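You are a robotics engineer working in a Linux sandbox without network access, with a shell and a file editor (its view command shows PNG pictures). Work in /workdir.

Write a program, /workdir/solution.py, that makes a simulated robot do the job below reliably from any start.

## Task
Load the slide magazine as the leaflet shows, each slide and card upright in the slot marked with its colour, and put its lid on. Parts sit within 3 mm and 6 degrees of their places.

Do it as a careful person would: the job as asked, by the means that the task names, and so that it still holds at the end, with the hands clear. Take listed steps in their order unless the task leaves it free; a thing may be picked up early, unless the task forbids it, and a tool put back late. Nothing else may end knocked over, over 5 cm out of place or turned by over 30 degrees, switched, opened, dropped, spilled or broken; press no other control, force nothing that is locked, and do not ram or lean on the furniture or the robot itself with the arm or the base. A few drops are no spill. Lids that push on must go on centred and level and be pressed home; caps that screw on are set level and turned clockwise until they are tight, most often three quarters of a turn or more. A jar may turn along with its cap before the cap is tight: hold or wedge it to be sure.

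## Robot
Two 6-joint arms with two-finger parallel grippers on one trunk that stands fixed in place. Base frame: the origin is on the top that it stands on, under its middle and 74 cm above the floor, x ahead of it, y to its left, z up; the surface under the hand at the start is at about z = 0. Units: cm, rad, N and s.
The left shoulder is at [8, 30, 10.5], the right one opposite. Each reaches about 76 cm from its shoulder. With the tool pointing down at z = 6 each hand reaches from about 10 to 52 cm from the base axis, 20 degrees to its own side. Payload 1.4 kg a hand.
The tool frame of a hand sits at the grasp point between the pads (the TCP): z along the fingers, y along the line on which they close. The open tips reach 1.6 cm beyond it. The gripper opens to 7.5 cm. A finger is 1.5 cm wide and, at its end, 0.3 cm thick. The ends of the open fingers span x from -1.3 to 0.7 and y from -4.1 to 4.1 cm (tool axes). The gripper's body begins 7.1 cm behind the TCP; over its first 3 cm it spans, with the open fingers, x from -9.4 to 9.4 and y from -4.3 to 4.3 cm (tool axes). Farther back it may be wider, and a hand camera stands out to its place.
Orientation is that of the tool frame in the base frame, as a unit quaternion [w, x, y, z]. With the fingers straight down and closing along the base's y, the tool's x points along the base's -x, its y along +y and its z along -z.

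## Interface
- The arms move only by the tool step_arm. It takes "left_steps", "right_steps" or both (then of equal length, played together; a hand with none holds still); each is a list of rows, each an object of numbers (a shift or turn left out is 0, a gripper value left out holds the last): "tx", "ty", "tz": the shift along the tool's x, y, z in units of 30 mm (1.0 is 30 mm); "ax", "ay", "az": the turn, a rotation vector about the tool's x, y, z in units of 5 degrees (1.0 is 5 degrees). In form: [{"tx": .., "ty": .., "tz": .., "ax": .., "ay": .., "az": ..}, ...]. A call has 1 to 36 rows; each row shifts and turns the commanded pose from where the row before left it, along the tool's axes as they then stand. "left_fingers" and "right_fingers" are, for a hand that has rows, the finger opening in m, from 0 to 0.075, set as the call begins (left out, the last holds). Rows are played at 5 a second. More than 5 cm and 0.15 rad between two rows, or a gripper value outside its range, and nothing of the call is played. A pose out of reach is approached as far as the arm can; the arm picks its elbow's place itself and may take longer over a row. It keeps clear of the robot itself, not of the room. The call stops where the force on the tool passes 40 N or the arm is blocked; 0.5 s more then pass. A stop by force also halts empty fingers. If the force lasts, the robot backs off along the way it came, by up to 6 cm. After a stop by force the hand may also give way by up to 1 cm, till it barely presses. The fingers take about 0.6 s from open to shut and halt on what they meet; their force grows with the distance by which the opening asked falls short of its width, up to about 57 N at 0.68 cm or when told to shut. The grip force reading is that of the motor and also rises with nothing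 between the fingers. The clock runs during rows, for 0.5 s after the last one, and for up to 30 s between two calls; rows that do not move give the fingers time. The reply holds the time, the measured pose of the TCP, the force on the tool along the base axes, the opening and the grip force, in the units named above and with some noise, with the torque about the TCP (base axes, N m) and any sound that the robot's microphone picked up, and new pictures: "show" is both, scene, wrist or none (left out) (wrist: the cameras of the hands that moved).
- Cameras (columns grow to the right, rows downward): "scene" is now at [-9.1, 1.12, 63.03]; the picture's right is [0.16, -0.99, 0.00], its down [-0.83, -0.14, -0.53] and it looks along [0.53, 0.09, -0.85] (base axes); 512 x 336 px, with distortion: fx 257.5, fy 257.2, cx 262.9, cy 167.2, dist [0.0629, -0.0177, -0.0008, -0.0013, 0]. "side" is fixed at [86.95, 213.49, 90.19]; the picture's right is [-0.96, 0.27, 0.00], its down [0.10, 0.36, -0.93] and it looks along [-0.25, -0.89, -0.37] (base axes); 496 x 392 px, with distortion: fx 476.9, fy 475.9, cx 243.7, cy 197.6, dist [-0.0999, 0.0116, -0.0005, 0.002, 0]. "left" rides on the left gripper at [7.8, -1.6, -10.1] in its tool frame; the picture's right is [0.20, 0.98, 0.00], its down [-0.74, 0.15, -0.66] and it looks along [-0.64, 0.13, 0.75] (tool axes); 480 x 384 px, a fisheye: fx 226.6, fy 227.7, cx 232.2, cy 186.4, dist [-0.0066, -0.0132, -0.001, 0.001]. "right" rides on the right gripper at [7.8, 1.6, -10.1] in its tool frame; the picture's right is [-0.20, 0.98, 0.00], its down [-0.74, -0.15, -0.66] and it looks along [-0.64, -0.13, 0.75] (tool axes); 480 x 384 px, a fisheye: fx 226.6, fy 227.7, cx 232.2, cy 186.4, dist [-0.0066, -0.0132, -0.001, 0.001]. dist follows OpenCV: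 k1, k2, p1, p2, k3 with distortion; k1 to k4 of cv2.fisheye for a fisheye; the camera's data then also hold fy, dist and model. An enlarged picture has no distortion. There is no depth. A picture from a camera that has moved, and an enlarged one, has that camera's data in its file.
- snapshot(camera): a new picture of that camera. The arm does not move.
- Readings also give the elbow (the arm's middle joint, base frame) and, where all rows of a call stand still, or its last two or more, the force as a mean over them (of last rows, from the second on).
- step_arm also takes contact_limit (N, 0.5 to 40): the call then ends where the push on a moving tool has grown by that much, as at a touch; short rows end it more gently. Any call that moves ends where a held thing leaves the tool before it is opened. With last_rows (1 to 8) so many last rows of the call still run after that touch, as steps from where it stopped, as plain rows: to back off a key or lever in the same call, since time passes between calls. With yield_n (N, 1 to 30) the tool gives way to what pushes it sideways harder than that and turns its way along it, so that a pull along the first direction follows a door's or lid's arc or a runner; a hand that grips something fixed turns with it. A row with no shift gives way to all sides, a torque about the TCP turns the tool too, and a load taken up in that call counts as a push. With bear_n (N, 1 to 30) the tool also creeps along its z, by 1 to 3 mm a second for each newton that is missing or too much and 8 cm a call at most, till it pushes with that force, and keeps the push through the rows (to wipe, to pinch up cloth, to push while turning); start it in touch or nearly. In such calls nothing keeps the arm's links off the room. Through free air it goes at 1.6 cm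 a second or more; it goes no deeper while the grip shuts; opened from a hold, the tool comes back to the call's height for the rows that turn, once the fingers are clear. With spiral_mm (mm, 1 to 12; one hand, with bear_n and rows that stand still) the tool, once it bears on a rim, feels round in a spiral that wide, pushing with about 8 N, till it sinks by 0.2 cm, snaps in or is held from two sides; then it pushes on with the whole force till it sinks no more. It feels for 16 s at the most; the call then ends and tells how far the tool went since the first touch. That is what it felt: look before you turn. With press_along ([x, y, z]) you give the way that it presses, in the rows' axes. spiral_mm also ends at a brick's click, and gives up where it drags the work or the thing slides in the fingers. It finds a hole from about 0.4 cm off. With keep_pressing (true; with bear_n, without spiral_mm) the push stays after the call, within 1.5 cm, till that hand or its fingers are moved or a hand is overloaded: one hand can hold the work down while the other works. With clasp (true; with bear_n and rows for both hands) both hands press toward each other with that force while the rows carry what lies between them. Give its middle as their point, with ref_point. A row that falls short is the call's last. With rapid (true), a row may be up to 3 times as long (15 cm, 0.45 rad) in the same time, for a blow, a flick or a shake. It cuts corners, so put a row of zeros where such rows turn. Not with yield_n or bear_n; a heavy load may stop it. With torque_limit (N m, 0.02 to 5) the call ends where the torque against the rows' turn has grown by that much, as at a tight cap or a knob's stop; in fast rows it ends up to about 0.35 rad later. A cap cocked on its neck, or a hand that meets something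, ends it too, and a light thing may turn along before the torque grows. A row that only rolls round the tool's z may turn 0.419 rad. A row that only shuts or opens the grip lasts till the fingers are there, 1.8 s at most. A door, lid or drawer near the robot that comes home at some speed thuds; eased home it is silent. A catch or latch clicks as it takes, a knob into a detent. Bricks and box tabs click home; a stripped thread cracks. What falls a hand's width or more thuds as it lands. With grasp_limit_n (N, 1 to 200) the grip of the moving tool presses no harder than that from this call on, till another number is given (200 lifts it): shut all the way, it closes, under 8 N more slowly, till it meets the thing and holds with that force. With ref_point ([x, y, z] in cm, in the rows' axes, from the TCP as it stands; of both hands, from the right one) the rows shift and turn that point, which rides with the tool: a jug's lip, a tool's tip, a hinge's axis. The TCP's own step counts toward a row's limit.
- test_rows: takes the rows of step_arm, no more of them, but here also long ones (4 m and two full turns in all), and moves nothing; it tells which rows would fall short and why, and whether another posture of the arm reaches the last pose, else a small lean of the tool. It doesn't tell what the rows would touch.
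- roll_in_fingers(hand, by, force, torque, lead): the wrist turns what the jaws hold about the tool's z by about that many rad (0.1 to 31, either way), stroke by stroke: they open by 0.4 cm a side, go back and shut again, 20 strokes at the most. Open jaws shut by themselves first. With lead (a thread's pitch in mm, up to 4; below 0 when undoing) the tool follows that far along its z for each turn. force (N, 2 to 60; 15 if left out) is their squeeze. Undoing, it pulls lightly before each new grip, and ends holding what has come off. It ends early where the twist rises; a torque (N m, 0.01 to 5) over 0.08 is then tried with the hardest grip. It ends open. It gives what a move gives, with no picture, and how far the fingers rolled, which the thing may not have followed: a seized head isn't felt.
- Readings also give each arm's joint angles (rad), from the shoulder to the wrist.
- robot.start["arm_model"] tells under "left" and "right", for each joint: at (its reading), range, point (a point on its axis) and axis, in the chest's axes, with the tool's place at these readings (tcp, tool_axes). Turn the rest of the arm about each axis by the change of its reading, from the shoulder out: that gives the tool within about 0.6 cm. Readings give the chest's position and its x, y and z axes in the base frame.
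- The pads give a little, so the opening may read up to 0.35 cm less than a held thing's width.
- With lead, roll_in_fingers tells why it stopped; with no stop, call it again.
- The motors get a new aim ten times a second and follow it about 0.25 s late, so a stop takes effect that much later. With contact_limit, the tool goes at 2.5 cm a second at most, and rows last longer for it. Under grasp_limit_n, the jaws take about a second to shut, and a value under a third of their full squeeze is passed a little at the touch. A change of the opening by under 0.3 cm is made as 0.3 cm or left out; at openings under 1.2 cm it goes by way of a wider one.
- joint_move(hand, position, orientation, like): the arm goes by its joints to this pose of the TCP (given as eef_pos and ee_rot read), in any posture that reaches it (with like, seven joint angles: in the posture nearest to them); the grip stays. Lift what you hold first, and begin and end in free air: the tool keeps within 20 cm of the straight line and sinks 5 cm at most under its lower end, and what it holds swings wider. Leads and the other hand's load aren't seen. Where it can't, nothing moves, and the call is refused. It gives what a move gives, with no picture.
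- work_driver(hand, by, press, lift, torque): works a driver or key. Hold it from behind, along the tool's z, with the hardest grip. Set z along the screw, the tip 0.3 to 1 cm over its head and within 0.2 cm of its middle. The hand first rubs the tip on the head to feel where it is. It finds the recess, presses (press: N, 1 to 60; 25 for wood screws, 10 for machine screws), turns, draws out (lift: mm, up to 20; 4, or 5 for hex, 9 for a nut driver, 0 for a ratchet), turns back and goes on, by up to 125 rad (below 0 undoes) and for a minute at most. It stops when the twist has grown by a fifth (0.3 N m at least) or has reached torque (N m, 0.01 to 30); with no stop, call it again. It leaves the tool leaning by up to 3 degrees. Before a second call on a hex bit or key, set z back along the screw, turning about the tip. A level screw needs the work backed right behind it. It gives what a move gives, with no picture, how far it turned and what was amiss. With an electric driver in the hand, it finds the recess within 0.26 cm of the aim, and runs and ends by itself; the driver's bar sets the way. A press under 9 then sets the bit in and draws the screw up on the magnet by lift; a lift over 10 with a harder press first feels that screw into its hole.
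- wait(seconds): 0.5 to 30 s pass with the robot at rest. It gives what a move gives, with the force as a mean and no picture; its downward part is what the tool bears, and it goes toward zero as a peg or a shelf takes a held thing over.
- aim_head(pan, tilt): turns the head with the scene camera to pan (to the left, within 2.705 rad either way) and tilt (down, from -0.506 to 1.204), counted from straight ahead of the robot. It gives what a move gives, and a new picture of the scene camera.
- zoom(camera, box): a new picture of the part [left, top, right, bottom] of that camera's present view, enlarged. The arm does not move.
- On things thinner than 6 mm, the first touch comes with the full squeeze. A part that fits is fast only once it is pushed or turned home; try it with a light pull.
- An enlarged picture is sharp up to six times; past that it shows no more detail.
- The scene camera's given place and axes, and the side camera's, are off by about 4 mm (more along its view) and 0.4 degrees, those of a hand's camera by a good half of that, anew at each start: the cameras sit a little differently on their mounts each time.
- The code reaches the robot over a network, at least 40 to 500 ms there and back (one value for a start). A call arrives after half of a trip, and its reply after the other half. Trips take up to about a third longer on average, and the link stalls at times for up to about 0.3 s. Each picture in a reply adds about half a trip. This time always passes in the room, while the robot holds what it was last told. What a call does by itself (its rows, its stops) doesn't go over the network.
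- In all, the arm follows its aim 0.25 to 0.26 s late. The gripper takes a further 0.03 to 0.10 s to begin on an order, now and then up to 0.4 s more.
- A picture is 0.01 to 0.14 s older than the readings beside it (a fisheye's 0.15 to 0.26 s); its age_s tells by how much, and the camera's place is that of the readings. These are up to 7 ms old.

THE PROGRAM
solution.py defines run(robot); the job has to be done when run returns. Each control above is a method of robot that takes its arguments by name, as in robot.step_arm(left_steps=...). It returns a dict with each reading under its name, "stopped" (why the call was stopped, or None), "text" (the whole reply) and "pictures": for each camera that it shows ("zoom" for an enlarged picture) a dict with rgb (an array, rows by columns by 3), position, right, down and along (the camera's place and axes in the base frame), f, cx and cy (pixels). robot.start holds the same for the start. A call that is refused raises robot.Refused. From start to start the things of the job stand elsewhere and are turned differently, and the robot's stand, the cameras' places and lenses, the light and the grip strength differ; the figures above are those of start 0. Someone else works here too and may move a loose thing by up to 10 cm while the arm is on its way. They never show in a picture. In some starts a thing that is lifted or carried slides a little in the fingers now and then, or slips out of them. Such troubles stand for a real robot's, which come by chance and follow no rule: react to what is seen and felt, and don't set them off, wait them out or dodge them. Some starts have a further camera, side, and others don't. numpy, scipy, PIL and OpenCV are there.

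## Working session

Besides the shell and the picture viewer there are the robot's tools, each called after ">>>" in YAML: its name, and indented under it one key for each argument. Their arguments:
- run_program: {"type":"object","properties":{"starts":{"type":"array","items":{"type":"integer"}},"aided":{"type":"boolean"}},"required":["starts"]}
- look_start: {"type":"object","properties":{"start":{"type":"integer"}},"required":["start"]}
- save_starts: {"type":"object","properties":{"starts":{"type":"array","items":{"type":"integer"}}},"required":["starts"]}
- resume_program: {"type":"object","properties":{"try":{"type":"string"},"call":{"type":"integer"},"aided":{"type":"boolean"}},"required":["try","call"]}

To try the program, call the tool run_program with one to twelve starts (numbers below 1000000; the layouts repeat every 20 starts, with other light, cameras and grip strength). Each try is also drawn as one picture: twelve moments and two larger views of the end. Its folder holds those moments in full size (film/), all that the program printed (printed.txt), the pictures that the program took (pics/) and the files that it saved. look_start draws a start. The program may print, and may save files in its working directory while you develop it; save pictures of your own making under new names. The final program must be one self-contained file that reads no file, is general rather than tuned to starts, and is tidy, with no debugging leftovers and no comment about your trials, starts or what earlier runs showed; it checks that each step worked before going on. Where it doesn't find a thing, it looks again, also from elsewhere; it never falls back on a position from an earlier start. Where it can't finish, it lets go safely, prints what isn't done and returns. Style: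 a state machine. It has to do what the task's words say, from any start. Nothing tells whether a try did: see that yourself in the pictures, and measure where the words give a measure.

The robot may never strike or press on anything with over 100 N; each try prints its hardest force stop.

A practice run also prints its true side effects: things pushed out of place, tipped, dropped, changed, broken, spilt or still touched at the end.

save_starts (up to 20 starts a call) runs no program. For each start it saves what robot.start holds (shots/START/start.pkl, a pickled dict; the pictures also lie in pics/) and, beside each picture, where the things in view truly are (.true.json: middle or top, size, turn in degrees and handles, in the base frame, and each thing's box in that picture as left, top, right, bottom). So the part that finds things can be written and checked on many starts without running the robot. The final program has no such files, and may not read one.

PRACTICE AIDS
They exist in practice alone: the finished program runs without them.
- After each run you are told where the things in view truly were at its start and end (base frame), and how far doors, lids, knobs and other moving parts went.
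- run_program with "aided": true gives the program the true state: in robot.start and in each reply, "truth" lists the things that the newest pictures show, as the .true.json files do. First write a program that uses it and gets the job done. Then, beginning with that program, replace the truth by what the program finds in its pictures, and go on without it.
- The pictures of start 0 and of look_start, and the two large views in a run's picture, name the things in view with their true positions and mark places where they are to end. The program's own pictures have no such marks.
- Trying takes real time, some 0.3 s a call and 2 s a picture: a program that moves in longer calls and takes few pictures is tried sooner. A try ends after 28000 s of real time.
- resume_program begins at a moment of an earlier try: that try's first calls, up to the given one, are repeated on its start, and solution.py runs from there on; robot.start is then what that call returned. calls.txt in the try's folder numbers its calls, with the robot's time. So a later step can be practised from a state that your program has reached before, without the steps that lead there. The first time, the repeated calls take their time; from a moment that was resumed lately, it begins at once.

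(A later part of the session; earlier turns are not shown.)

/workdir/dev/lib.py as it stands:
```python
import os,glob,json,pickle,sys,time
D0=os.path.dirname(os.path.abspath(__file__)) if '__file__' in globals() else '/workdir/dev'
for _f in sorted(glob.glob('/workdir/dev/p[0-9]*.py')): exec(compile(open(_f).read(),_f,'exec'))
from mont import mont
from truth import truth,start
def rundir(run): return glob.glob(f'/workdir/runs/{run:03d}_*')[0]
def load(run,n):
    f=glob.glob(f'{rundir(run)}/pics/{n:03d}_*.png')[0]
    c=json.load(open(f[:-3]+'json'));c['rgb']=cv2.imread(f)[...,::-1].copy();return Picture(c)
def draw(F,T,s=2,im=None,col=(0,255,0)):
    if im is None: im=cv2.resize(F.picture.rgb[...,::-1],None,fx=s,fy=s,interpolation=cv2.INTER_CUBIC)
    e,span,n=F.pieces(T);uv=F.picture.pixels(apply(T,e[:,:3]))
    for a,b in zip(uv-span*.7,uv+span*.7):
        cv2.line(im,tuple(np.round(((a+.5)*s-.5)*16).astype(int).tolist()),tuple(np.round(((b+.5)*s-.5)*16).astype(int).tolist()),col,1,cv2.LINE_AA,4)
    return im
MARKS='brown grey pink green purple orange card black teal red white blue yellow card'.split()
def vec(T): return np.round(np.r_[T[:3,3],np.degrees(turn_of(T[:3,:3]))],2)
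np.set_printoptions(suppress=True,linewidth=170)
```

>>> run_program:
  starts: [2002,2117,2209,2310,2416,2514,2613,2706,2811,2912]
  aided: false

```text
start 2002: the program ran to its end; ended at 915 s after 433 calls; force stops 0; side effects: none; picture: runs/030_start2002/film.png
truly, at the start (base frame, cm): slide magazine middle [23.0, 29.5, 1.9], turned -85.0 degrees; index card middle [9.4, -3.5, 3.8], turned -116.0 degrees; yellow slide middle [16.3, 11.0, 3.3], turned -116.0 degrees; blue slide middle [12.9, 3.8, 3.3], turned -116.0 degrees; white slide middle [20.5, 4.5, 4.5], turned -116.0 degrees; red slide middle [26.4, 59.6, 4.5], turned -118.0 degrees; teal slide middle [24.0, 11.7, 4.5], turned -116.0 degrees; black slide middle [19.8, 18.2, 3.3], turned -116.0 degrees; index card middle [18.7, 59.2, 3.8], turned -118.0 degrees; orange slide middle [22.4, 66.3, 3.3], turned -118.0 degrees; purple slide middle [17.1, -2.7, 4.5], turned -116.0 degrees; green slide middle [15.0, 52.1, 3.3], turned -118.0 degrees; pink slide middle [18.9, 45.5, 4.5], turned -118.0 degrees; grey slide middle [22.7, 52.6, 4.5], turned -118.0 degrees; brown slide middle [11.2, 45.0, 3.3], turned -118.0 degrees; magazine lid middle [38.9, 4.7, 3.6], turned -130.0 degrees
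truly, at the end (base frame, cm): slide magazine middle [23.1, 29.5, 1.9], turned -85.0 degrees; index card middle [18.6, 29.2, 4.6], turned -85.0 degrees; yellow slide middle [19.4, 29.3, 4.1], turned -85.0 degrees; blue slide middle [20.2, 29.2, 4.1], turned -85.0 degrees; white slide middle [21.0, 29.3, 4.1], turned -85.0 degrees; red slide middle [21.8, 29.5, 4.1], turned 95.0 degrees; teal slide middle [22.6, 29.5, 4.1], turned -85.0 degrees; black slide middle [23.4, 29.6, 4.1], turned -85.0 degrees; index card middle [24.2, 29.6, 4.6], turned 95.0 degrees; orange slide middle [25.0, 29.6, 4.1], turned 95.0 degrees; purple slide middle [25.8, 29.7, 4.1], turned -85.0 degrees; green slide middle [26.6, 29.8, 4.1], turned 95.0 degrees; pink slide middle [27.4, 29.9, 4.1], turned 95.0 degrees; grey slide middle [28.2, 30.0, 4.1], turned 95.0 degrees; brown slide middle [29.0, 30.1, 4.1], turned -85.0 degrees; magazine lid middle [23.8, 29.5, 6.2], turned -85.0 degrees
The magazine is loaded and its lid is on.

start 2117: the program ran to its end; ended at 620 s after 259 calls; force stops 0; side effects: none; picture: runs/030_start2117/film.png
truly, at the start (base frame, cm): slide magazine middle [20.0, -20.9, 1.9], turned -138.0 degrees; index card middle [61.3, -46.8, 3.8], turned -16.0 degrees; yellow slide middle [45.9, -42.4, 3.3], turned -16.0 degrees; blue slide middle [53.6, -44.6, 3.3], turned -16.0 degrees; white slide middle [51.6, -37.2, 4.5], turned -16.0 degrees; red slide middle [20.7, 3.5, 4.5], turned -31.0 degrees; teal slide middle [43.9, -35.0, 4.5], turned -16.0 degrees; black slide middle [38.3, -40.2, 3.3], turned -16.0 degrees; index card middle [20.8, -4.2, 3.8], turned -31.0 degrees; orange slide middle [13.9, -0.2, 3.3], turned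 -31.0 degrees; purple slide middle [59.3, -39.4, 4.5], turned -16.0 degrees; green slide middle [27.7, -8.3, 3.3], turned -31.0 degrees; pink slide middle [34.5, -4.7, 4.5], turned -31.0 degrees; grey slide middle [27.6, -0.6, 4.5], turned -31.0 degrees; brown slide middle [34.6, -12.4, 3.3], turned -31.0 degrees; magazine lid middle [74.1, -30.0, 3.6], turned 86.0 degrees
truly, at the end (base frame, cm): slide magazine middle [20.0, -20.9, 1.9], turned -138.0 degrees; index card middle [61.3, -46.9, 3.8], turned -16.0 degrees; yellow slide middle [45.9, -42.4, 3.3], turned -16.0 degrees; blue slide middle [53.6, -44.7, 3.3], turned -16.0 degrees; white slide middle [51.6, -37.2, 4.5], turned -16.0 degrees; red slide middle [20.8, 3.6, 4.5], turned -30.0 degrees; teal slide middle [43.9, -35.0, 4.5], turned -16.0 degrees; black slide middle [38.3, -40.2, 3.3], turned -16.0 degrees; index card middle [20.9, -4.1, 3.8], turned -30.0 degrees; orange slide middle [14.0, -0.1, 3.3], turned -30.0 degrees; purple slide middle [24.5, -49.4, 0.2], turned 1.0 degrees; green slide middle [22.4, -23.5, 4.1], turned -138.0 degrees; pink slide middle [22.9, -24.2, 4.1], turned -138.0 degrees; grey slide middle [23.4, -24.8, 4.1], turned -138.0 degrees; brown slide middle [23.9, -25.4, 4.1], turned 42.0 degrees; magazine lid middle [74.1, -30.0, 3.6], turned 86.0 degrees
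Trouble: the purple slide has moved
Trouble: the purple slide can't be brought to its place
Trouble: the purple slide can't be brought to its place
Trouble: the purple slide can't be brought to its place
Trouble: the purple slide can't be brought to its place
Trouble: the purple slide can't be brought to its place
Trouble: the purple slide can't be brought to its place
Trouble: the purple slide can't be brought to its place
Trouble: the purple slide can't be brought to its place
Trouble: the purple slide can't be brought to its place
Trouble: the purple slide can't be brought to its place
Trouble: the purple slide can't be brought to its place
Trouble: the purple slide can't be brought to its place
Trouble: the purple slide can't be brought to its place
Trouble: the purple slide can't be brought to its place
Trouble: the purple slide can't be brought to its place
Trouble: the purple slide can't be brought to its place
Trouble: the purple slide can't be brought to its place
Trouble: the purple slide can't be brought to its place
Trouble: the purple slide can't be brought to its place
Not in place: purple slide, orange slide, card, black slide, teal slide, red slide, white slide, blue slide, yellow slide, card, lid

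start 2209: the program ran to its end; ended at 894 s after 438 calls; force stops 0; side effects: none; picture: runs/030_start2209/film.png
truly, at the start (base frame, cm): slide magazine middle [42.5, -14.6, 1.9], turned -53.0 degrees; index card middle [66.2, -44.3, 3.8], turned -49.0 degrees; yellow slide middle [55.7, -32.2, 3.3], turned -49.0 degrees; blue slide middle [61.0, -38.2, 3.3], turned -49.0 degrees; white slide middle [63.3, -30.9, 4.5], turned -49.0 degrees; red slide middle [16.3, 6.8, 4.5], turned -32.0 degrees; teal slide middle [58.1, -24.8, 4.5], turned -49.0 degrees; black slide middle [50.5, -26.1, 3.3], turned -49.0 degrees; index card middle [16.3, -0.9, 3.8], turned -32.0 degrees; orange slide middle [9.5, 3.3, 3.3], turned -32.0 degrees; purple slide middle [68.6, -36.9, 4.5], turned -49.0 degrees; green slide middle [23.1, -5.1, 3.3], turned -32.0 degrees; pink slide middle [30.0, -1.6, 4.5], turned -32.0 degrees; grey slide middle [23.2, 2.6, 4.5], turned -32.0 degrees; brown slide middle [29.9, -9.3, 3.3], turned -32.0 degrees; magazine lid middle [44.7, -38.8, 3.6], turned -141.0 degrees
truly, at the end (base frame, cm): slide magazine middle [42.5, -14.5, 1.9], turned -53.0 degrees; index card middle [39.0, -17.2, 4.6], turned -53.0 degrees; yellow slide middle [39.6, -16.7, 4.1], turned -53.0 degrees; blue slide middle [40.2, -16.2, 4.1], turned -53.0 degrees; white slide middle [40.8, -15.7, 4.1], turned -53.0 degrees; red slide middle [41.5, -15.3, 4.1], turned 127.0 degrees; teal slide middle [42.1, -14.8, 4.1], turned -53.0 degrees; black slide middle [42.7, -14.3, 4.1], turned -53.0 degrees; index card middle [43.4, -13.9, 4.6], turned 127.0 degrees; orange slide middle [44.0, -13.3, 4.1], turned 127.0 degrees; purple slide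 middle [44.7, -12.8, 4.1], turned -53.0 degrees; green slide middle [45.3, -12.5, 4.1], turned 127.0 degrees; pink slide middle [46.0, -12.0, 4.1], turned -53.0 degrees; grey slide middle [46.6, -11.5, 4.1], turned 127.0 degrees; brown slide middle [47.3, -11.0, 4.1], turned -53.0 degrees; magazine lid middle [43.0, -14.1, 6.2], turned -53.0 degrees
The magazine is loaded and its lid is on.

start 2310: the program ran to its end; ended at 802 s after 418 calls; force stops 0; side effects: none; picture: runs/030_start2310/film.png
truly, at the start (base frame, cm): slide magazine middle [30.7, 31.5, 1.9], turned -131.0 degrees; index card middle [11.3, -2.3, 3.8], turned -133.0 degrees; yellow slide middle [22.3, 9.3, 3.3], turned -133.0 degrees; blue slide middle [16.8, 3.5, 3.3], turned -133.0 degrees; white slide middle [24.3, 1.9, 4.5], turned -133.0 degrees; red slide middle [70.4, 37.1, 4.5], turned -122.0 degrees; teal slide middle [29.8, 7.7, 4.5], turned -133.0 degrees; black slide middle [27.8, 15.1, 3.3], turned -133.0 degrees; index card middle [62.7, 37.2, 3.8], turned -122.0 degrees; orange slide middle [67.0, 44.0, 3.3], turned -122.0 degrees; purple slide middle [18.8, -3.9, 4.5], turned -133.0 degrees; green slide middle [58.5, 30.5, 3.3], turned -122.0 degrees; pink slide middle [61.9, 23.6, 4.5], turned -122.0 degrees; grey slide middle [66.2, 30.3, 4.5], turned -122.0 degrees; brown slide middle [54.2, 23.7, 3.3], turned -122.0 degrees; magazine lid middle [32.4, -13.6, 3.6], turned -72.0 degrees
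truly, at the end (base frame, cm): slide magazine middle [30.8, 31.4, 1.9], turned -131.0 degrees; index card middle [31.6, 30.7, 4.6], turned 49.0 degrees; yellow slide middle [28.0, 33.8, 4.1], turned 49.0 degrees; blue slide middle [28.6, 33.3, 4.1], turned 49.0 degrees; white slide middle [29.2, 32.7, 4.1], turned 49.0 degrees; red slide middle [29.8, 32.2, 4.1], turned -131.0 degrees; teal slide middle [30.5, 31.7, 4.1], turned -131.0 degrees; black slide middle [31.0, 31.2, 4.1], turned -131.0 degrees; index card middle [27.4, 34.3, 4.6], turned -131.0 degrees; orange slide middle [32.3, 30.2, 4.1], turned -131.0 degrees; purple slide middle [32.8, 29.6, 4.1], turned 49.0 degrees; green slide middle [33.5, 29.1, 4.1], turned -131.0 degrees; pink slide middle [34.0, 28.6, 4.1], turned -131.0 degrees; grey slide middle [34.6, 28.0, 4.1], turned -131.0 degrees; brown slide middle [35.2, 27.5, 4.1], turned -131.0 degrees; magazine lid middle [31.4, 30.9, 6.2], turned 49.0 degrees
The magazine is loaded and its lid is on.

start 2416: the program ran to its end; ended at 767 s after 406 calls; force stops 0; side effects: none; picture: runs/030_start2416/film.png
truly, at the start (base frame, cm): slide magazine middle [37.9, 18.8, 1.9], turned -142.0 degrees; index card middle [12.0, -8.5, 3.8], turned -130.0 degrees; yellow slide middle [22.3, 3.8, 3.3], turned -130.0 degrees; blue slide middle [17.2, -2.3, 3.3], turned -130.0 degrees; white slide middle [24.8, -3.5, 4.5], turned -130.0 degrees; red slide middle [69.0, 35.7, 4.5], turned -123.0 degrees; teal slide middle [29.9, 2.7, 4.5], turned -130.0 degrees; black slide middle [27.4, 10.0, 3.3], turned -130.0 degrees; index card middle [61.3, 36.0, 3.8], turned -123.0 degrees; orange slide middle [65.7, 42.7,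 3.3], turned -123.0 degrees; purple slide middle [19.7, -9.6, 4.5], turned -130.0 degrees; green slide middle [56.9, 29.3, 3.3], turned -123.0 degrees; pink slide middle [60.2, 22.3, 4.5], turned -123.0 degrees; grey slide middle [64.6, 29.0, 4.5], turned -123.0 degrees; brown slide middle [52.5, 22.6, 3.3], turned -123.0 degrees; magazine lid middle [32.3, -16.2, 3.6], turned -175.0 degrees
truly, at the end (base frame, cm): slide magazine middle [37.9, 18.7, 1.9], turned -141.0 degrees; index card middle [35.2, 22.2, 4.6], turned 39.0 degrees; yellow slide middle [35.6, 21.5, 4.1], turned 39.0 degrees; blue slide middle [36.1, 20.9, 4.1], turned 39.0 degrees; white slide middle [36.6, 20.3, 4.1], turned 39.0 degrees; red slide middle [37.1, 19.7, 4.1], turned -141.0 degrees; teal slide middle [37.6, 19.0, 4.1], turned 39.0 degrees; black slide middle [38.1, 18.4, 4.1], turned 39.0 degrees; index card middle [38.6, 17.8, 4.6], turned -141.0 degrees; orange slide middle [39.1, 17.2, 4.1], turned -142.0 degrees; purple slide middle [39.6, 16.5, 4.1], turned 38.0 degrees; green slide middle [40.1, 15.9, 4.1], turned -141.0 degrees; pink slide middle [40.6, 15.3, 4.1], turned -141.0 degrees; grey slide middle [41.1, 14.7, 4.1], turned -141.0 degrees; brown slide middle [41.6, 14.0, 4.1], turned -141.0 degrees; magazine lid middle [38.4, 18.1, 6.2], turned -142.0 degrees
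The magazine is loaded and its lid is on.

start 2514: the program ran to its end; ended at 862 s after 428 calls; force stops 0; side effects: none; picture: runs/030_start2514/film.png
truly, at the start (base frame, cm): slide magazine middle [43.5, 13.9, 1.9], turned -129.0 degrees; index card middle [10.4, -3.3, 3.8], turned -134.0 degrees; yellow slide middle [21.5, 8.1, 3.3], turned -134.0 degrees; blue slide middle [16.0, 2.4, 3.3], turned -134.0 degrees; white slide middle [23.5, 0.7, 4.5], turned -134.0 degrees; red slide middle [58.6, 44.4, 4.5], turned -113.0 degrees; teal slide middle [29.1, 6.4, 4.5], turned -134.0 degrees; black slide middle [27.1, 13.9, 3.3], turned -134.0 degrees; index card middle [50.9, 43.3, 3.8], turned -113.0 degrees; orange slide middle [54.1, 50.7, 3.3], turned -113.0 degrees; purple slide middle [17.9, -5.1, 4.5], turned -134.0 degrees; green slide middle [47.8, 36.0, 3.3], turned -113.0 degrees; pink slide middle [52.2, 29.7, 4.5], turned -113.0 degrees; grey slide middle [55.4, 37.0, 4.5], turned -113.0 degrees; brown slide middle [44.6, 28.7, 3.3], turned -113.0 degrees; magazine lid middle [36.0, -16.9, 3.6], turned 109.0 degrees
truly, at the end (base frame, cm): slide magazine middle [43.5, 13.9, 1.9], turned -129.0 degrees; index card middle [44.4, 13.2, 4.6], turned 51.0 degrees; yellow slide middle [40.7, 16.2, 4.1], turned 51.0 degrees; blue slide middle [41.3, 15.7, 4.1], turned 51.0 degrees; white slide middle [41.9, 15.2, 4.1], turned 51.0 degrees; red slide middle [42.5, 14.6, 4.1], turned -129.0 degrees; teal slide middle [43.1, 14.1, 4.1], turned 51.0 degrees; black slide middle [43.7, 13.7, 4.1], turned -129.0 degrees; index card middle [40.0, 16.7, 4.6], turned -129.0 degrees; orange slide middle [45.0, 12.6,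 4.1], turned -129.0 degrees; purple slide middle [45.6, 12.1, 4.1], turned 51.0 degrees; green slide middle [46.3, 11.7, 4.1], turned -129.0 degrees; pink slide middle [46.8, 11.1, 4.1], turned -129.0 degrees; grey slide middle [47.4, 10.6, 4.1], turned -129.0 degrees; brown slide middle [48.1, 10.2, 4.1], turned -129.0 degrees; magazine lid middle [44.1, 13.4, 6.2], turned -129.0 degrees
The magazine is loaded and its lid is on.

start 2613: the program ran to its end; ended at 307 s after 133 calls; force stops 0; side effects: pw slide grey is still touched; picture: runs/030_start2613/film.png
truly, at the start (base frame, cm): slide magazine middle [13.7, -5.4, 1.9], turned 178.0 degrees; index card middle [25.8, -40.4, 3.8], turned -89.0 degrees; yellow slide middle [25.4, -24.4, 3.3], turned -89.0 degrees; blue slide middle [25.6, -32.4, 3.3], turned -89.0 degrees; white slide middle [32.1, -28.3, 4.5], turned -89.0 degrees; red slide middle [37.0, 25.8, 4.5], turned -111.0 degrees; teal slide middle [31.9, -20.3, 4.5], turned -89.0 degrees; black slide middle [25.2, -16.4, 3.3], turned -89.0 degrees; index card middle [29.4, 24.5, 3.8], turned -111.0 degrees; orange slide middle [32.3, 31.9, 3.3], turned -111.0 degrees; purple slide middle [32.3, -36.3, 4.5], turned -89.0 degrees; green slide middle [26.5, 17.0, 3.3], turned -111.0 degrees; pink slide middle [31.2, 10.9, 4.5], turned -111.0 degrees; grey slide middle [34.1, 18.3, 4.5], turned -111.0 degrees; brown slide middle [23.6, 9.5, 3.3], turned -111.0 degrees; magazine lid middle [49.8, -41.4, 3.6], turned -84.0 degrees
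truly, at the end (base frame, cm): slide magazine middle [13.7, -5.4, 1.9], turned 178.0 degrees; index card middle [25.8, -40.4, 3.8], turned -89.0 degrees; yellow slide middle [25.4, -24.4, 3.3], turned -89.0 degrees; blue slide middle [25.6, -32.4, 3.3], turned -89.0 degrees; white slide middle [32.1, -28.3, 4.5], turned -89.0 degrees; red slide middle [36.7, 25.9, 4.5], turned -111.0 degrees; teal slide middle [31.9, -20.3, 4.5], turned -89.0 degrees; black slide middle [25.2, -16.4, 3.3], turned -89.0 degrees; index card middle [29.1, 24.6, 3.8], turned -111.0 degrees; orange slide middle [31.8, 32.1, 3.3], turned -111.0 degrees; purple slide middle [32.3, -36.3, 4.5], turned -89.0 degrees; green slide middle [26.2, 17.1, 3.3], turned -111.0 degrees; pink slide middle [30.9, 11.0, 4.5], turned -111.0 degrees; grey slide middle [37.4, -30.6, 43.6], turned 180.0 degrees; brown slide middle [13.6, -11.3, 4.1], turned 178.0 degrees; magazine lid middle [49.8, -41.4, 3.6], turned -84.0 degrees
Trouble: the brown slide isn't where it was
Trouble: the grey slide doesn't go in
f.plan = best_plan(self, part, self.plan if held else None, self.troubles < MOST_TROUBLES)
                ~~~~~~~~~^^^^^^^^^^^^^^^^^^^^^^^^^^^^^^^^^^^^^^^^^^^^^^^^^^^^^^^^^^^^^^^^^^^^^^^^
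  File "solution.py", line 1480, in best_plan
    ways = [Way(cell, part, arm, grips) for arm in cell.arms for grips in part.grips()]
                                                                          ~~~~~~~~~~^^
  File "solution.py", line 1352, in grips
    if self.holder and self.holder.name == "magazine":
                       ^^^^^^^^^^^^^^^^
AttributeError: 'Arm' object has no attribute 'name'

start 2706: the program ran to its end; ended at 795 s after 423 calls; force stops 0; side effects: none; picture: runs/030_start2706/film.png
truly, at the start (base frame, cm): slide magazine middle [40.2, 16.1, 1.9], turned -140.0 degrees; index card middle [12.5, -5.3, 3.8], turned -135.0 degrees; yellow slide middle [23.7, 6.1, 3.3], turned -135.0 degrees; blue slide middle [18.1, 0.4, 3.3], turned -135.0 degrees; white slide middle [25.6, -1.4, 4.5], turned -135.0 degrees; red slide middle [68.6, 37.3, 4.5], turned -136.0 degrees; teal slide middle [31.2, 4.2, 4.5], turned -135.0 degrees; black slide middle [29.4, 11.7, 3.3], turned -135.0 degrees; index card middle [61.1, 39.3, 3.8], turned -136.0 degrees; orange slide middle [66.9, 44.9, 3.3], turned -136.0 degrees; purple slide middle [20.0, -7.1, 4.5], turned -135.0 degrees; green slide middle [55.3, 33.8, 3.3], turned -136.0 degrees; pink slide middle [57.0, 26.3, 4.5], turned -136.0 degrees; grey slide middle [62.8, 31.8, 4.5], turned -136.0 degrees; brown slide middle [49.6, 28.3, 3.3], turned -136.0 degrees; magazine lid middle [32.3, -20.5, 3.6], turned -92.0 degrees
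truly, at the end (base frame, cm): slide magazine middle [40.2, 16.0, 1.9], turned -140.0 degrees; index card middle [40.9, 15.2, 4.6], turned 40.0 degrees; yellow slide middle [37.9, 18.9, 4.1], turned 40.0 degrees; blue slide middle [38.4, 18.3, 4.1], turned 40.0 degrees; white slide middle [38.8, 17.6, 4.1], turned 40.0 degrees; red slide middle [39.4, 17.1, 4.1], turned -140.0 degrees; teal slide middle [39.9, 16.5, 4.1], turned 40.0 degrees; black slide middle [40.4, 15.8, 4.1], turned -140.0 degrees; index card middle [37.3, 19.4, 4.6], turned -140.0 degrees; orange slide middle [41.4, 14.6, 4.1], turned -140.0 degrees; purple slide middle [41.9, 13.9, 4.1], turned 40.0 degrees; green slide middle [42.5, 13.4, 4.1], turned -140.0 degrees; pink slide middle [43.0, 12.7, 4.1], turned -140.0 degrees; grey slide middle [43.4, 12.1, 4.1], turned -140.0 degrees; brown slide middle [44.0, 11.4, 4.1], turned -140.0 degrees; magazine lid middle [40.7, 15.4, 6.2], turned 40.0 degrees
The magazine is loaded and its lid is on.

start 2811: the program ran to its end; ended at 792 s after 391 calls; force stops 0; side effects: none; picture: runs/030_start2811/film.png
truly, at the start (base frame, cm): slide magazine middle [39.3, 17.6, 1.9], turned -130.0 degrees; index card middle [8.1, -7.2, 3.8], turned -129.0 degrees; yellow slide middle [18.2, 5.2, 3.3], turned -129.0 degrees; blue slide middle [13.1, -1.0, 3.3], turned -129.0 degrees; white slide middle [20.8, -2.1, 4.5], turned -129.0 degrees; red slide middle [70.1, 31.7, 4.5], turned -145.0 degrees; teal slide middle [25.8, 4.1, 4.5], turned -129.0 degrees; black slide middle [23.2, 11.4, 3.3], turned -129.0 degrees; index card middle [63.0, 34.8, 3.8], turned -145.0 degrees; orange slide middle [69.6, 39.4, 3.3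], turned -145.0 degrees; purple slide middle [15.7, -8.3, 4.5], turned -129.0 degrees; green slide middle [56.4, 30.3, 3.3], turned -145.0 degrees; pink slide middle [56.9, 22.6, 4.5], turned -145.0 degrees; grey slide middle [63.5, 27.1, 4.5], turned -145.0 degrees; brown slide middle [49.9, 25.7, 3.3], turned -145.0 degrees; magazine lid middle [33.6, -14.1, 3.6], turned -21.0 degrees
truly, at the end (base frame, cm): slide magazine middle [39.3, 17.6, 1.9], turned -130.0 degrees; index card middle [40.2, 16.9, 4.6], turned 50.0 degrees; yellow slide middle [36.5, 19.8, 4.1], turned 50.0 degrees; blue slide middle [37.1, 19.4, 4.1], turned 50.0 degrees; white slide middle [37.7, 18.9, 4.1], turned 50.0 degrees; red slide middle [38.3, 18.4, 4.1], turned -130.0 degrees; teal slide middle [38.9, 17.8, 4.1], turned 50.0 degrees; black slide middle [39.6, 17.4, 4.1], turned 50.0 degrees; index card middle [35.9, 20.4, 4.6], turned -130.0 degrees; orange slide middle [40.8, 16.4, 4.1], turned -130.0 degrees; purple slide middle [41.4, 15.9, 4.1], turned 50.0 degrees; green slide middle [42.0, 15.3, 4.1], turned -130.0 degrees; pink slide middle [42.6, 14.8, 4.1], turned -130.0 degrees; grey slide middle [43.3, 14.3, 4.1], turned -130.0 degrees; brown slide middle [43.9, 13.8, 4.1], turned -130.0 degrees; magazine lid middle [39.9, 17.0, 6.2], turned 50.0 degrees
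The magazine is loaded and its lid is on.

start 2912: the program ran to its end; ended at 920 s after 469 calls; force stops 0; side effects: none; picture: runs/030_start2912/film.png
truly, at the start (base frame, cm): slide magazine middle [39.2, 17.7, 1.9], turned -130.0 degrees; index card middle [11.3, -8.4, 3.8], turned -123.0 degrees; yellow slide middle [20.1, 5.0, 3.3], turned -123.0 degrees; blue slide middle [15.7, -1.7, 3.3], turned -123.0 degrees; white slide middle [23.4, -2.0, 4.5], turned -123.0 degrees; red slide middle [62.0, 39.5, 4.5], turned -137.0 degrees; teal slide middle [27.8, 4.7, 4.5], turned -123.0 degrees; black slide middle [24.5, 11.7, 3.3], turned -123.0 degrees; index card middle [54.5, 41.6, 3.8], turned -137.0 degrees; orange slide middle [60.4, 47.1, 3.3], turned -137.0 degrees; purple slide middle [19.0, -8.7, 4.5], turned -123.0 degrees; green slide middle [48.7, 36.2, 3.3], turned -137.0 degrees; pink slide middle [50.3, 28.6, 4.5], turned -137.0 degrees; grey slide middle [56.1, 34.1, 4.5], turned -137.0 degrees; brown slide middle [42.8, 30.7, 3.3], turned -137.0 degrees; magazine lid middle [26.5, -14.7, 3.6], turned 145.0 degrees
truly, at the end (base frame, cm): slide magazine middle [39.2, 17.7, 1.9], turned -130.0 degrees; index card middle [40.1, 17.0, 4.6], turned 50.0 degrees; yellow slide middle [36.4, 20.0, 4.1], turned 50.0 degrees; blue slide middle [37.0, 19.5, 4.1], turned 50.0 degrees; white slide middle [37.6, 19.0, 4.1], turned 50.0 degrees; red slide middle [38.2, 18.5, 4.1], turned -130.0 degrees; teal slide middle [38.9, 18.1, 4.1], turned 50.0 degrees; black slide middle [39.5, 17.5, 4.1], turned 50.0 degrees; index card middle [35.8, 20.5, 4.6], turned -130.0 degrees; orange slide middle [40.7, 16.5,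 4.1], turned -130.0 degrees; purple slide middle [41.3, 15.9, 4.1], turned 50.0 degrees; green slide middle [42.0, 15.5, 4.1], turned -130.0 degrees; pink slide middle [42.5, 14.9, 4.1], turned -130.0 degrees; grey slide middle [43.2, 14.4, 4.1], turned -130.0 degrees; brown slide middle [43.8, 13.8, 4.1], turned -130.0 degrees; magazine lid middle [39.8, 17.2, 6.2], turned -131.0 degrees
The magazine is loaded and its lid is on.
```

```bash
cd /workdir/dev; python3 sm.py 30 | cut -c1-1300
```

```text
030_start2002 |37:l-bro i |61:l-gre i |85:l-pin i |111:l-gre i |136:l-pur {app #109 rac 0.48>0.62 [-0.9, 0.3, 0.2, 0.1, -0.7, 0.4]} i |161:l-ora i |184:l-car i |208:l-bla {#188 bla 0.17} {car #189 bla 0.17>0.86 [-0.0, -0.1, -0.6, -1.9, 0.0, 0.0]} i |233:l-tea i |258:l-red i |281:l-whi i |308:l-blu i i |348:l-yel i |374:l-car i |402:l-lid {gra #361 lid 0.55>0.73 [0.0, 0.1, -0.4, -0.8, -0.1, 0.0]} {car #363 lid 0.40>0.78 [-0.0, -0.1, -0.5, -0.7, -0.0, -0.0]} i <433 PRINT The magazine is loaded and its lid is on.> <433 END cpu 259.16997623900005>
030_start2117 |27:r-bro i |53:r-gre {gra #35 rac low 0.44} i |76:r-pin i |101:r-gre i |125:r-pur set_down {gra #116 pur 0.77>0.75 [1.0, -0.9, 0.0, -9.5, -0.0, 1.0]} <147 PRINT Trouble: the purple slide has moved> recover {#125 pur 0.22} {sea #126 pur 0.22>0.20 [-1.6, 0.3, 0.0, 0.5, 0.1, 17.2]} <164 PRINT Trouble: the purple slide can't be brought to its place> recover <169 PRINT Trouble: the purple slide can't be brought to its place> recover <174 PRINT Trouble: the purple slide can't be brought to its place> recover <179 PRINT Trouble: the purple slide can't be brought to its place> recover <184 PRINT Trouble: the purple slide can't be brought to its place> recover <189 PRINT Trouble: the purple slide can't be brought to its place>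 recover <194 PRINT Trouble: the purple slide can't be brought to its place> recover <199 PRINT Trouble: the purple slide can't be brought to its place> recover <204 PRINT Trouble: the purple slide can't be brought to its place> recover <209 PRINT Trouble: the purple slide can't be brought to its place> recover <214 PRINT Trouble: the purple slide can't be brought to its place> recover <219 PRINT Trouble: the purple slide can't be brought to its place> recover <224 PRINT Trouble: the purple slide can't be brought to its place> recover <229 PRINT Troubl
030_start2209 |27:r-bro i |52:r-gre i |76:r-pin i |103:r-gre i |128:r-pur i {ins #120 pur 0.68>0.91 [0.0, -0.1, 0.0, -5.1, 0.0, 0.0]} |154:r-ora i i |194:r-car i |218:r-bla i |243:r-tea {gra #214 tea 0.73>0.83 [0.1, 0.0, 0.3, 0.0, 0.8, -0.0]} i i |278:r-red i |304:r-whi i |330:r-blu i |356:r-yel i |380:r-car i |403:r-lid i <438 PRINT The magazine is loaded and its lid is on.> <438 END cpu 249.84463195>
030_start2310 |27:l-bro i |54:l-gre i |81:l-pin i |106:l-gre i |129:l-pur i |154:l-ora i |181:l-car i |206:l-bla i |232:l-tea i |258:l-red {gra #227 rac 0.74>0.60 [0.1, -0.8, -0.1, -0.1, -0.1, -1.2]} i |283:l-whi i |309:l-blu i |334:l-yel i |358:l-car {gra #323 rac 0.63>0.39 [-0.1, 0.7, 0.0, 0.0, 0.0, 3.7]} i |384:l-lid i {ins #364 lid 0.78>0.47 [0.1, -0.1, -0.1, -0.1, -4.0, 0.1]} <418 PRINT The magazine is loaded and its lid is on.> <418 END cpu 237.959085878>
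030_start2416 |27:l-bro i |55:l-gre i |82:l-pin i |108:l-gre i |133:l-pur i |157:l-ora i |179:l-car {gra #155 rac 0.67>0.31 [4.8, -1.3, -0.0, 0.0, 0.1, -1.2]} i |204:l-bla i |227:l-tea i |252:l-red i |278:l-whi i |301:l-blu i |325:l-yel i |349:l-car i |374:l-lid {gra #346 lid 0.58>0.75 [0.4, -0.6, 0.1, 0.0, -0.1, 1.0]} i <406 PRINT The magazine is loaded and its lid is on.> <406 END cpu 240.028233279>
030_start2514 |27:l-bro i |51:l-gre i i |90:l-pin {app #64 rac low 0.41} i |113:l-gre i |140:l-pur i i |176:l-ora i |203:l-car i |228:l-bla i |252:l-tea i |275:l-red i |298:l-whi i |322:l-blu i |346:l-yel i |371:l-car {gra #339 rac 0.63>0.36 [2.1, 0.8, -0.0, 0.1, -0.0, 0.1]} i |395:l-lid i {ins #380 lid low 0.41} (END [0.01, 0.02, -0.31, 0.17, -0.47, 0.22]) <428 PRINT The magazine is loaded and its lid is on.> <428 END cpu 248.157250891>
030_start2613 |27:r-bro {app #8 rac low 0.43} |29:r-bro <33 PRINT Trouble: the brown slide isn't where it was> recover |39:r-bro i |65:r-gre {#60 gre 0.33} i {ins #65 gre 0.40>0.65 [0.4, -0.0, 0.1, -0.0, -7.4, 0.1]} i i i <127 PRINT Trouble: the grey slide doesn't go in> recover   File "solution.py", line 1884, in run     _D['job']=job;job.run()                   ~~~~~~~^^   File "solution.py", line 1514, in run     state = state()   File "solution.py", line 1873, in g     return f(self,*a,**kw)   File "solution.py", line 1604, in choose     self.plan = best_plan(self, part, self.plan if held else None, self.troubles < MOST_TROUBLES)                 ~~~~~~~~~^^^^^^^^^^^^^^^^^^^^^^^^^^^^^^^^^^^^^^^^^^^^^^^^^^^^^^^^^^^^^^^^^^^^^^^^   File "solution.py", line 1480, in best_plan     ways = [Way(cell, part, arm, grips) for arm in cell.arms for grips in part.grips()]                                                                           ~~~~~~~~~~^^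   File "solution.py", line 1352, in grips     if self.holder and self.holder.name == "magazine":                        ^^^^^^^^^^^^^^^^ AttributeError: 'Arm' object has no attribute 'name' <133 PRINT f.plan = best_plan(self, part, self.plan if held else None, self.troubles < MOST_TRO>                 ~~~~~~~~~^^^^^^^^^^^^^^^^^^^^^^^^^^^
030_start2706 |27:l-bro i i |63:l-gre {car #48 gre 0.49>0.80 [0.2, 0.0, -0.6, -0.0, -3.6, -0.0]} i |85:l-pin i |112:l-gre i |136:l-pur i |159:l-ora i |185:l-car i |209:l-bla i |233:l-tea i |257:l-red i |280:l-whi i |305:l-blu i i |339:l-yel i |364:l-car i |387:l-lid {gra #362 lid 0.56>0.72 [0.4, -0.1, 0.4, -0.3, 0.4, 0.5]} i (END [0.01, 0.06, -0.31, 0.23, -0.25, 0.19]) <423 PRINT The magazine is loaded and its lid is on.> <423 END cpu 249.245464421>
030_start2811 |26:l-bro i |48:l-gre i |72:l-pin i |95:l-gre i i |128:l-pur i |152:l-ora i |177:l-car i |199:l-bla i |221:l-tea i |244:l-red i |268:l-whi i |291:l-blu i |313:l-yel i |335:l-car i |360:l-lid {gra #356 lid low 0.4} i <391 PRINT The magazine is loaded and its lid is on.> <391 END cpu 249.460409562>
030_start2912 |27:l-bro i i i i |86:l-gre i |111:l-pin i i |146:l-gre i |168:l-pur i |192:l-ora i i i |239:l-car i |266:l-bla i |292:l-tea i |316:l-red i |340:l-whi i |363:l-blu i |389:l-yel i |412:l-car i |436:l-lid i <469 PRINT The magazine is loaded and its lid is on.> <469 END cpu 264.058855283>
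```

```bash
cd /workdir/runs/030_start2117; grep -n "purple" log.txt | head -5; awk '/APPROACH right purple/{f=1} f{print; n++} n>75{exit}' log.txt | cut -c1-230
```

```text
175:[125 278s] APPROACH right purple op=0.85 grip=[ -0.73   0.     3.15   0.   150.    -0.  ] cost=2.23 q=[-0.18  0.71  1.11  0.81  1.62  0.09]
179:[127 291s]   #105   purple   s=0.77 c=0.67 n=29 d=[-0.03  0.01  0.   -0.03 -0.05 -0.05] sd=[0.17 0.06 0.05] x2=0
180:[128 298s] GRASP right purple op=2.45
183:[129 298s]   #108   purple   s=0.73 c=0.52 n=26 d=[ 0.01 -0.01  0.02  0.06 -0.    0.01] sd=[0.08 0.05 0.05] x2=0
187:[135 313s]   #109   purple   s=0.87 c=0.64 n=20 d=[ 0.08 -0.01  0.13 -0.05  0.09  0.02] sd=[0.11 0.03 0.1 ] x2=2
[125 278s] APPROACH right purple op=0.85 grip=[ -0.73   0.     3.15   0.   150.    -0.  ] cost=2.23 q=[-0.18  0.71  1.11  0.81  1.62  0.09]
[125 278s]     route 0.0s len 1.64/1.64 floor [0.6 1.7] 0.6 things 0.6
[127 291s]   #103   rack     s=0.75 c=0.85 n=171 d=[ 0.02 -0.46  0.1  -0.19 -0.63 -0.84] sd=[0.29 0.32 0.12] x2=6
[127 291s]   #104 W rack     s=0.75 c=0.85 n=171 d=[ 0.04 -0.46  0.09 -0.14 -0.55 -0.89] sd=[1.23 1.24 0.12] x2=3
[127 291s]   #105   purple   s=0.77 c=0.67 n=29 d=[-0.03  0.01  0.   -0.03 -0.05 -0.05] sd=[0.17 0.06 0.05] x2=0
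[128 298s] GRASP right purple op=2.45
[129 298s]   #106   rack     s=0.70 c=0.76 n=126 d=[-0.03 -0.06  0.17  0.03 -0.44 -0.01] sd=[0.11 0.11 0.06] x2=9
[129 298s]   #107 W rack     s=0.72 c=0.76 n=126 d=[-0.07 -0.05  0.19  0.04 -0.43 -0.01] sd=[1.21 1.21 0.06] x2=10
[129 298s]   #108   purple   s=0.73 c=0.52 n=26 d=[ 0.01 -0.01  0.02  0.06 -0.    0.01] sd=[0.08 0.05 0.05] x2=0
[130 303s]     nudge [ 0.03 -0.03 -1.05  0.43  1.28  0.02] -> [-0.03 -0.01 -1.01  0.39  1.27  0.02] [ 0 -3  4 -1  1  0] lag [ -3 -35  20 -15  15  -7] [ -3 -32   2  20   5  -4] [3.6, -1.1, 0.6]
[131 306s]     nudge [-0.03 -0.01 -1.01  0.39  1.27  0.02] -> [-0.4   0.03 -1.1   0.56  2.07 -0.01] [-1 -1  1 14  0  0] lag [ -3 -32   2  20   5  -4] [ -2 -33   0   8   6  -4] [0.6, -1.1, -0.6]
[132 308s]     nudge [-0.4   0.03 -1.1   0.56  2.07 -0.01] -> [-0.16 -0.   -0.96  0.58  1.44 -0.27] [ 0 -1 -1 -9  0  5] lag [ -2 -33   0   8   6  -4] [ -2 -33   1 -14   6  14] [2.6, -0.4, -0.8]
[135 313s]   #109   purple   s=0.87 c=0.64 n=20 d=[ 0.08 -0.01  0.13 -0.05  0.09  0.02] sd=[0.11 0.03 0.1 ] x2=2
[135 313s]   #110 W purple   s=0.87 c=0.64 n=21 d=[ 0.02 -0.    0.19 -0.04 -0.42 -0.02] sd=[0.42 0.03 0.36] x2=0
[135 313s] CARRY right purple op=0.23 off=[ 35.36   7.28   8.75   0.17  -0.84 -16.59]
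[135 313s]     route 0.0s len 2.15/2.15 floor [0.7 0.2] 0.2 things 3.2
[137 319s]   #111   purple   s=0.88 c=0.66 n=20 d=[ 0.   -0.01  0.02 -0.09 -0.02 -0.  ] sd=[0.06 0.03 0.06] x2=0
[137 319s]   #112 W purple   s=0.88 c=0.66 n=21 d=[-0.05 -0.    0.07 -0.07 -0.42 -0.01] sd=[0.41 0.03 0.36] x2=0
[137 319s] SET_DOWN right purple op=0.23 off=[ 0.12 -0.65  8.28 -0.26  0.59 -0.24]
[139 326s]     nudge [ 0.15  0.27  0.5   0.85 -0.01 -0.03] -> [ 0.16  0.08 -0.09  1.32  0.46  0.32] [ -5  29   1 -15   0 -10] lag [  4   4  13  -9 -17   6] [ -9   7   5  -2  -6 -20] [0.0, 0.5, 0.3]
[140 329s]     nudge [0.16 0.08 0.5  1.32 0.46 0.32] -> [ 0.06  0.02  0.17  0.09 -0.51  0.05] [ -7 -28  39 -37  -3  -2] lag [ -9   7   5  -2  -6 -20] [ -9 -10  16 -15  -3  -3] [1.3, -0.8, 3.6]
[141 331s]     nudge [ 0.06  0.02  0.49  0.09 -0.51  0.05] -> [ 0.13 -0.03  0.4   0.11 -0.43  0.26] [ 2  7 -2 -4  0 -2] lag [ -9 -10  16 -15  -3  -3] [ -5  29   9 -17  -3 -20] [-1.7, 4.1, 9.6]
[142 333s]     nudge [ 0.13 -0.03  0.4   0.11 -0.43  0.26] -> [ 0.17 -0.04  0.37  0.4  -0.47  0.36] [-2  7 -4  2 -4 -3] lag [ -5  29   9 -17  -3 -20] [ -6  21  11  -7   1 -27] [-1.0, 2.4, 7.3]
[143 335s]     nudge [ 0.17 -0.04  0.37  0.4  -0.47  0.36] -> [ 0.23 -0.03  0.38  0.53 -0.57  0.35] [ 0  2 -1  0  0  1] lag [ -6  21  11  -7   1 -27] [-3 24  8 -5 17 -6] [-1.2, 3.1, 8.7]
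[144 335s]   #113   purple   s=0.69 c=0.62 n=20 d=[0.   0.   0.01 0.04 0.04 0.01] sd=[0.06 0.03 0.06] x2=0
[144 335s]   #114 W purple   s=0.83 c=0.63 n=20 d=[-0.08  0.01  0.    0.03  1.66 -0.05] sd=[0.41 0.03 0.36] x2=0
[146 344s] GRASP right purple op=0.85
[147 344s]   #115   purple   s=0.77 c=0.41 n=24 d=[-0.06 -0.23 -0.    6.19  0.05  0.7 ] sd=[0.22 0.33 0.06] x2=2
[147 344s]   #116 W purple   s=0.75 c=0.58 n=24 d=[ 0.97 -0.92  0.   -9.5  -0.03  1.01] sd=[1.22 1.24 0.06] x2=5
[147 344s] PRINT Trouble: the purple slide has moved
[147 344s] RECOVER right purple op=0.85
[148 348s]     route 0.0s len 1.23/1.23 floor [ 0.7 11.1] 0.7 things 3.6
[149 352s] SEARCH right purple op=0.85
[150 352s]   #117   magazine s=0.81 c=0.95 n=242 d=[-0.18  0.18  0.07 -0.01 -0.06  0.25] sd=[0.13 0.14 0.09] x2=5
[150 352s]   #118 W magazine s=0.81 c=0.95 n=242 d=[-0.18  0.18  0.06  0.01 -0.    0.31] sd=[1.21 1.21 0.09] x2=1
[151 352s]   #119   rack     s=0.78 c=0.88 n=323 d=[-0.02 -0.   -0.01  0.01  0.02  0.13] sd=[0.1  0.1  0.07] x2=0
[151 352s]   #120 W rack     s=0.78 c=0.88 n=323 d=[-0.03 -0.   -0.    0.01  0.02  0.13] sd=[1.2  1.2  0.07] x2=0
[152 352s]   #121   rack     s=0.73 c=0.83 n=253 d=[ 0.08  0.06 -0.   -0.05 -0.    0.42] sd=[0.13 0.13 0.08] x2=3
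[152 352s]   #122 W rack     s=0.73 c=0.83 n=253 d=[ 0.09  0.06 -0.01 -0.07 -0.01  0.44] sd=[1.21 1.21 0.08] x2=0
[153 352s]   #123   lid      s=0.73 c=0.98 n=130 d=[-0.81  1.09  0.03 -0.17  0.14 -0.38] sd=[1.27 1.2  0.08] x2=2
[153 352s]   #124 W lid      s=0.73 c=0.98 n=130 d=[-0.81  1.1   0.03 -0.17  0.14 -0.38] sd=[1.75 1.7  0.08] x2=2
[154 352s]   #125   purple   s=0.22 c=0.24 n=35 d=[-1.22 -0.35  0.01  1.85  0.06  0.06] sd=[0.34 0.15 0.09] x2=21
[154 352s]   #126 W purple   s=0.20 c=0.63 n=35 d=[-1.63  0.29  0.    0.48  0.12 17.24] sd=[1.25 1.21 0.09] x2=10
[164 380s] CHOOSE right purple op=0.85
[164 380s] PRINT Trouble: the purple slide can't be brought to its place
[164 380s] RECOVER right purple op=0.85
[164 380s] SEARCH right purple op=0.85
[165 380s]   #127   magazine s=0.83 c=0.95 n=231 d=[-0.56 -0.42  0.13 -0.08  0.2   0.13] sd=[0.14 0.18 0.1 ] x2=18
[165 380s]   #128 W magazine s=0.83 c=0.95 n=231 d=[-0.56 -0.4   0.09  0.    0.1   0.1 ] sd=[1.21 1.21 0.1 ] x2=1
[166 380s]   #129   rack     s=0.74 c=0.88 n=322 d=[-0.02 -0.02 -0.07 -0.04  0.14 -0.11] sd=[0.07 0.07 0.09] x2=1
[166 380s]   #130 W rack     s=0.74 c=0.88 n=322 d=[-0.07 -0.01 -0.04 -0.03  0.14 -0.12] sd=[1.2  1.2  0.09] x2=1
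[167 380s]   #131   rack     s=0.73 c=0.84 n=248 d=[ 0.03  0.02 -0.02 -0.1   0.05  0.13] sd=[0.07 0.05 0.08] x2=1
[167 380s]   #132 W rack     s=0.73 c=0.84 n=248 d=[ 0.03  0.02 -0.03 -0.1   0.05  0.14] sd=[1.2  1.2  0.08] x2=0
[168 380s]   #133   lid      s=0.76 c=0.97 n=128 d=[-0.03  0.07 -0.05 -0.01  0.2  -0.09] sd=[0.06 0.1  0.07] x2=3
[168 380s]   #134 W lid      s=0.78 c=0.97 n=129 d=[-0.02  0.19  0.01 -0.11  0.21 -0.1 ] sd=[1.2  1.2  0.07] x2=1
[169 380s]   #135   purple   s=0.53 c=0.50 n=30 d=[ 0.2  -0.6  -0.    0.64  0.03 -0.7 ] sd=[1.25 1.2  0.08] x2=0
[169 380s]   #136 W purple   s=0.53 c=0.50 n=29 d=[ 0.24 -0.6  -0.    0.63  0.05 -0.73] sd=[1.73 1.7  0.08] x2=0
[169 380s] CHOOSE right purple op=0.85
[169 380s] PRINT Trouble: the purple slide can't be brought to its place
[169 380s] RECOVER right purple op=0.85
[169 380s] SEARCH right purple op=0.85
[170 380s]   #137   magazine s=0.84 c=0.96 n=229 d=[-0.01 -0.01  0.03  0.01 -0.    0.02] sd=[0.03 0.04 0.05] x2=1
[170 380s]   #138 W magazine s=0.84 c=0.96 n=229 d=[-0.02 -0.01  0.03  0.01  0.03  0.03] sd=[1.2  1.2  0.06] x2=0
[171 380s]   #139   rack     s=0.72 c=0.88 n=322 d=[ 0.   -0.01 -0.   -0.01  0.06 -0.04] sd=[0.05 0.04 0.05] x2=0
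[171 380s]   #140 W rack     s=0.72 c=0.88 n=322 d=[ 0.   -0.01 -0.   -0.02  0.06 -0.05] sd=[1.2  1.2  0.05] x2=0
[172 380s]   #141   rack     s=0.73 c=0.84 n=248 d=[ 0.01  0.01 -0.01 -0.08  0.03  0.1 ] sd=[0.04 0.04 0.06] x2=0
[172 380s]   #142 W rack     s=0.73 c=0.84 n=248 d=[ 0.01  0.01 -0.01 -0.07  0.03  0.11] sd=[1.2  1.2  0.06] x2=0
[173 380s]   #143   lid      s=0.77 c=0.97 n=129 d=[-0.02  0.03 -0.01 -0.13  0.15 -0.01] sd=[0.04 0.07 0.05] x2=2
[173 380s]   #144 W lid      s=0.77 c=0.97 n=129 d=[-0.01  0.07  0.01 -0.12  0.18 -0.02] sd=[1.2  1.2  0.05] x2=1
[174 380s]   #145   purple   s=0.55 c=0.51 n=30 d=[-0.02 -0.    0.01  0.02  0.28  0.01] sd=[0.32 0.09 0.09] x2=0
[174 380s]   #146 W purple   s=0.54 c=0.51 n=30 d=[-0.01 -0.    0.01  0.01  0.23  0.02] sd=[1.24 1.2  0.09] x2=0
[174 380s] CHOOSE right purple op=0.85
[174 380s] PRINT Trouble: the purple slide can't be brought to its place
[174 380s] RECOVER right purple op=0.85
[174 380s] SEARCH right purple op=0.85
[175 380s]   #147   magazine s=0.84 c=0.96 n=229 d=[-0.01 -0.01  0.02  0.01  0.01  0.01] sd=[0.03 0.04 0.05] x2=0
```

```bash
cd /workdir/dev; cat fv.py | head -40; python3 fv.py 30:2117 3 1 113 113r 115 115r 116 125r
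```

```text
"""fv.py run[:start] cols scale fit numbers -> v/a.png"""
from lib import *
def rdir(a):
    r,_,s=a.partition(':');return sorted(glob.glob(f'/workdir/runs/{int(r):03d}_start{s or "*"}'))[0]
def pic(d,n):
    calls=[int(l.split()[0]) for l in open(d+'/calls.txt') if l.split()[-1] in('zoom','snapshot','aim_head')]
    fs=sorted((f for f in glob.glob(f'{d}/pics/*.png') if '/000_' not in f),key=lambda f:int(os.path.basename(f).split('_')[0]))
    f=fs[calls.index(n)-len(calls)]
    c=json.load(open(f[:-3]+'json'));c['rgb']=cv2.imread(f)[...,::-1].copy();return Picture(c)
def shape_of(n): return {'magazine':magazine_shape,'rack':rack_shape,'lid':lid_shape}.get(n,lambda:slide_shape(n))()
def fit(d,k):
    z=dict(np.load(f'{d}/fits/{k:04d}.npz'));z['name']=str(z['name']);z['pic']=pic(d,int(z['n']))
    hide=[Box(h[:16].reshape(4,4),h[16:]) for h in z['hide']];shape=shape_of(z['name']);kids=list(zip(z.get('kids',[]),z.get('kidT',[])))
    if z['name']=='rack' and 'kids' not in z:
        from reach import SEAT
        rk='A' if (z['eye']@z['T'])[0,3]>40 else 'B';keep=[]
        for b in hide:
            L=inv(z['T'])@b.T
            if abs(b.half[1]-.13)<.01 and abs(abs(L[1,3])-3.3)<.5 and abs(L[0,3])<14:
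                if b.half[0]>2: kids+=[(n.rstrip('AB'),shift(x,3.3 if u else -3.3,4.5 if u else 3.3)) for n,(r,x,u) in SEAT.items() if r==rk and abs(x-L[0,3])<1 and u==(L[1,3]>0)]
            else: keep.append(b)
        hide=keep
    if kids: shape=loaded(shape,[(str(n),T) for n,T in kids])
    z['F']=Fitter(z['pic'],shape,z['T'],hide);return z
if __name__=='__main__':
    d=rdir(sys.argv[1]);ims=[];s=float(sys.argv[3])
    for a in sys.argv[4:]:
        z=fit(d,int(a.rstrip('r')));im=cv2.resize(z['pic'].rgb[...,::-1],None,fx=s,fy=s,interpolation=cv2.INTER_CUBIC if s>1 else cv2.INTER_AREA)
        if os.environ.get('REFIT'): m=z['F'].find(z['S']);z['fit'],z['score']=m.T,m.score
        if a[-1]!='r': draw(z['F'],z['T'],s,im,(0,0,255));draw(z['F'],z['fit'],s,im)
        ims.append(cv2.putText(im,f"{a} {z['name']} {z['score']:.2f}",(3,16),0,.5,(255,0,255),2))
    mont(ims,int(sys.argv[2]),'/workdir/v/a.png')
```

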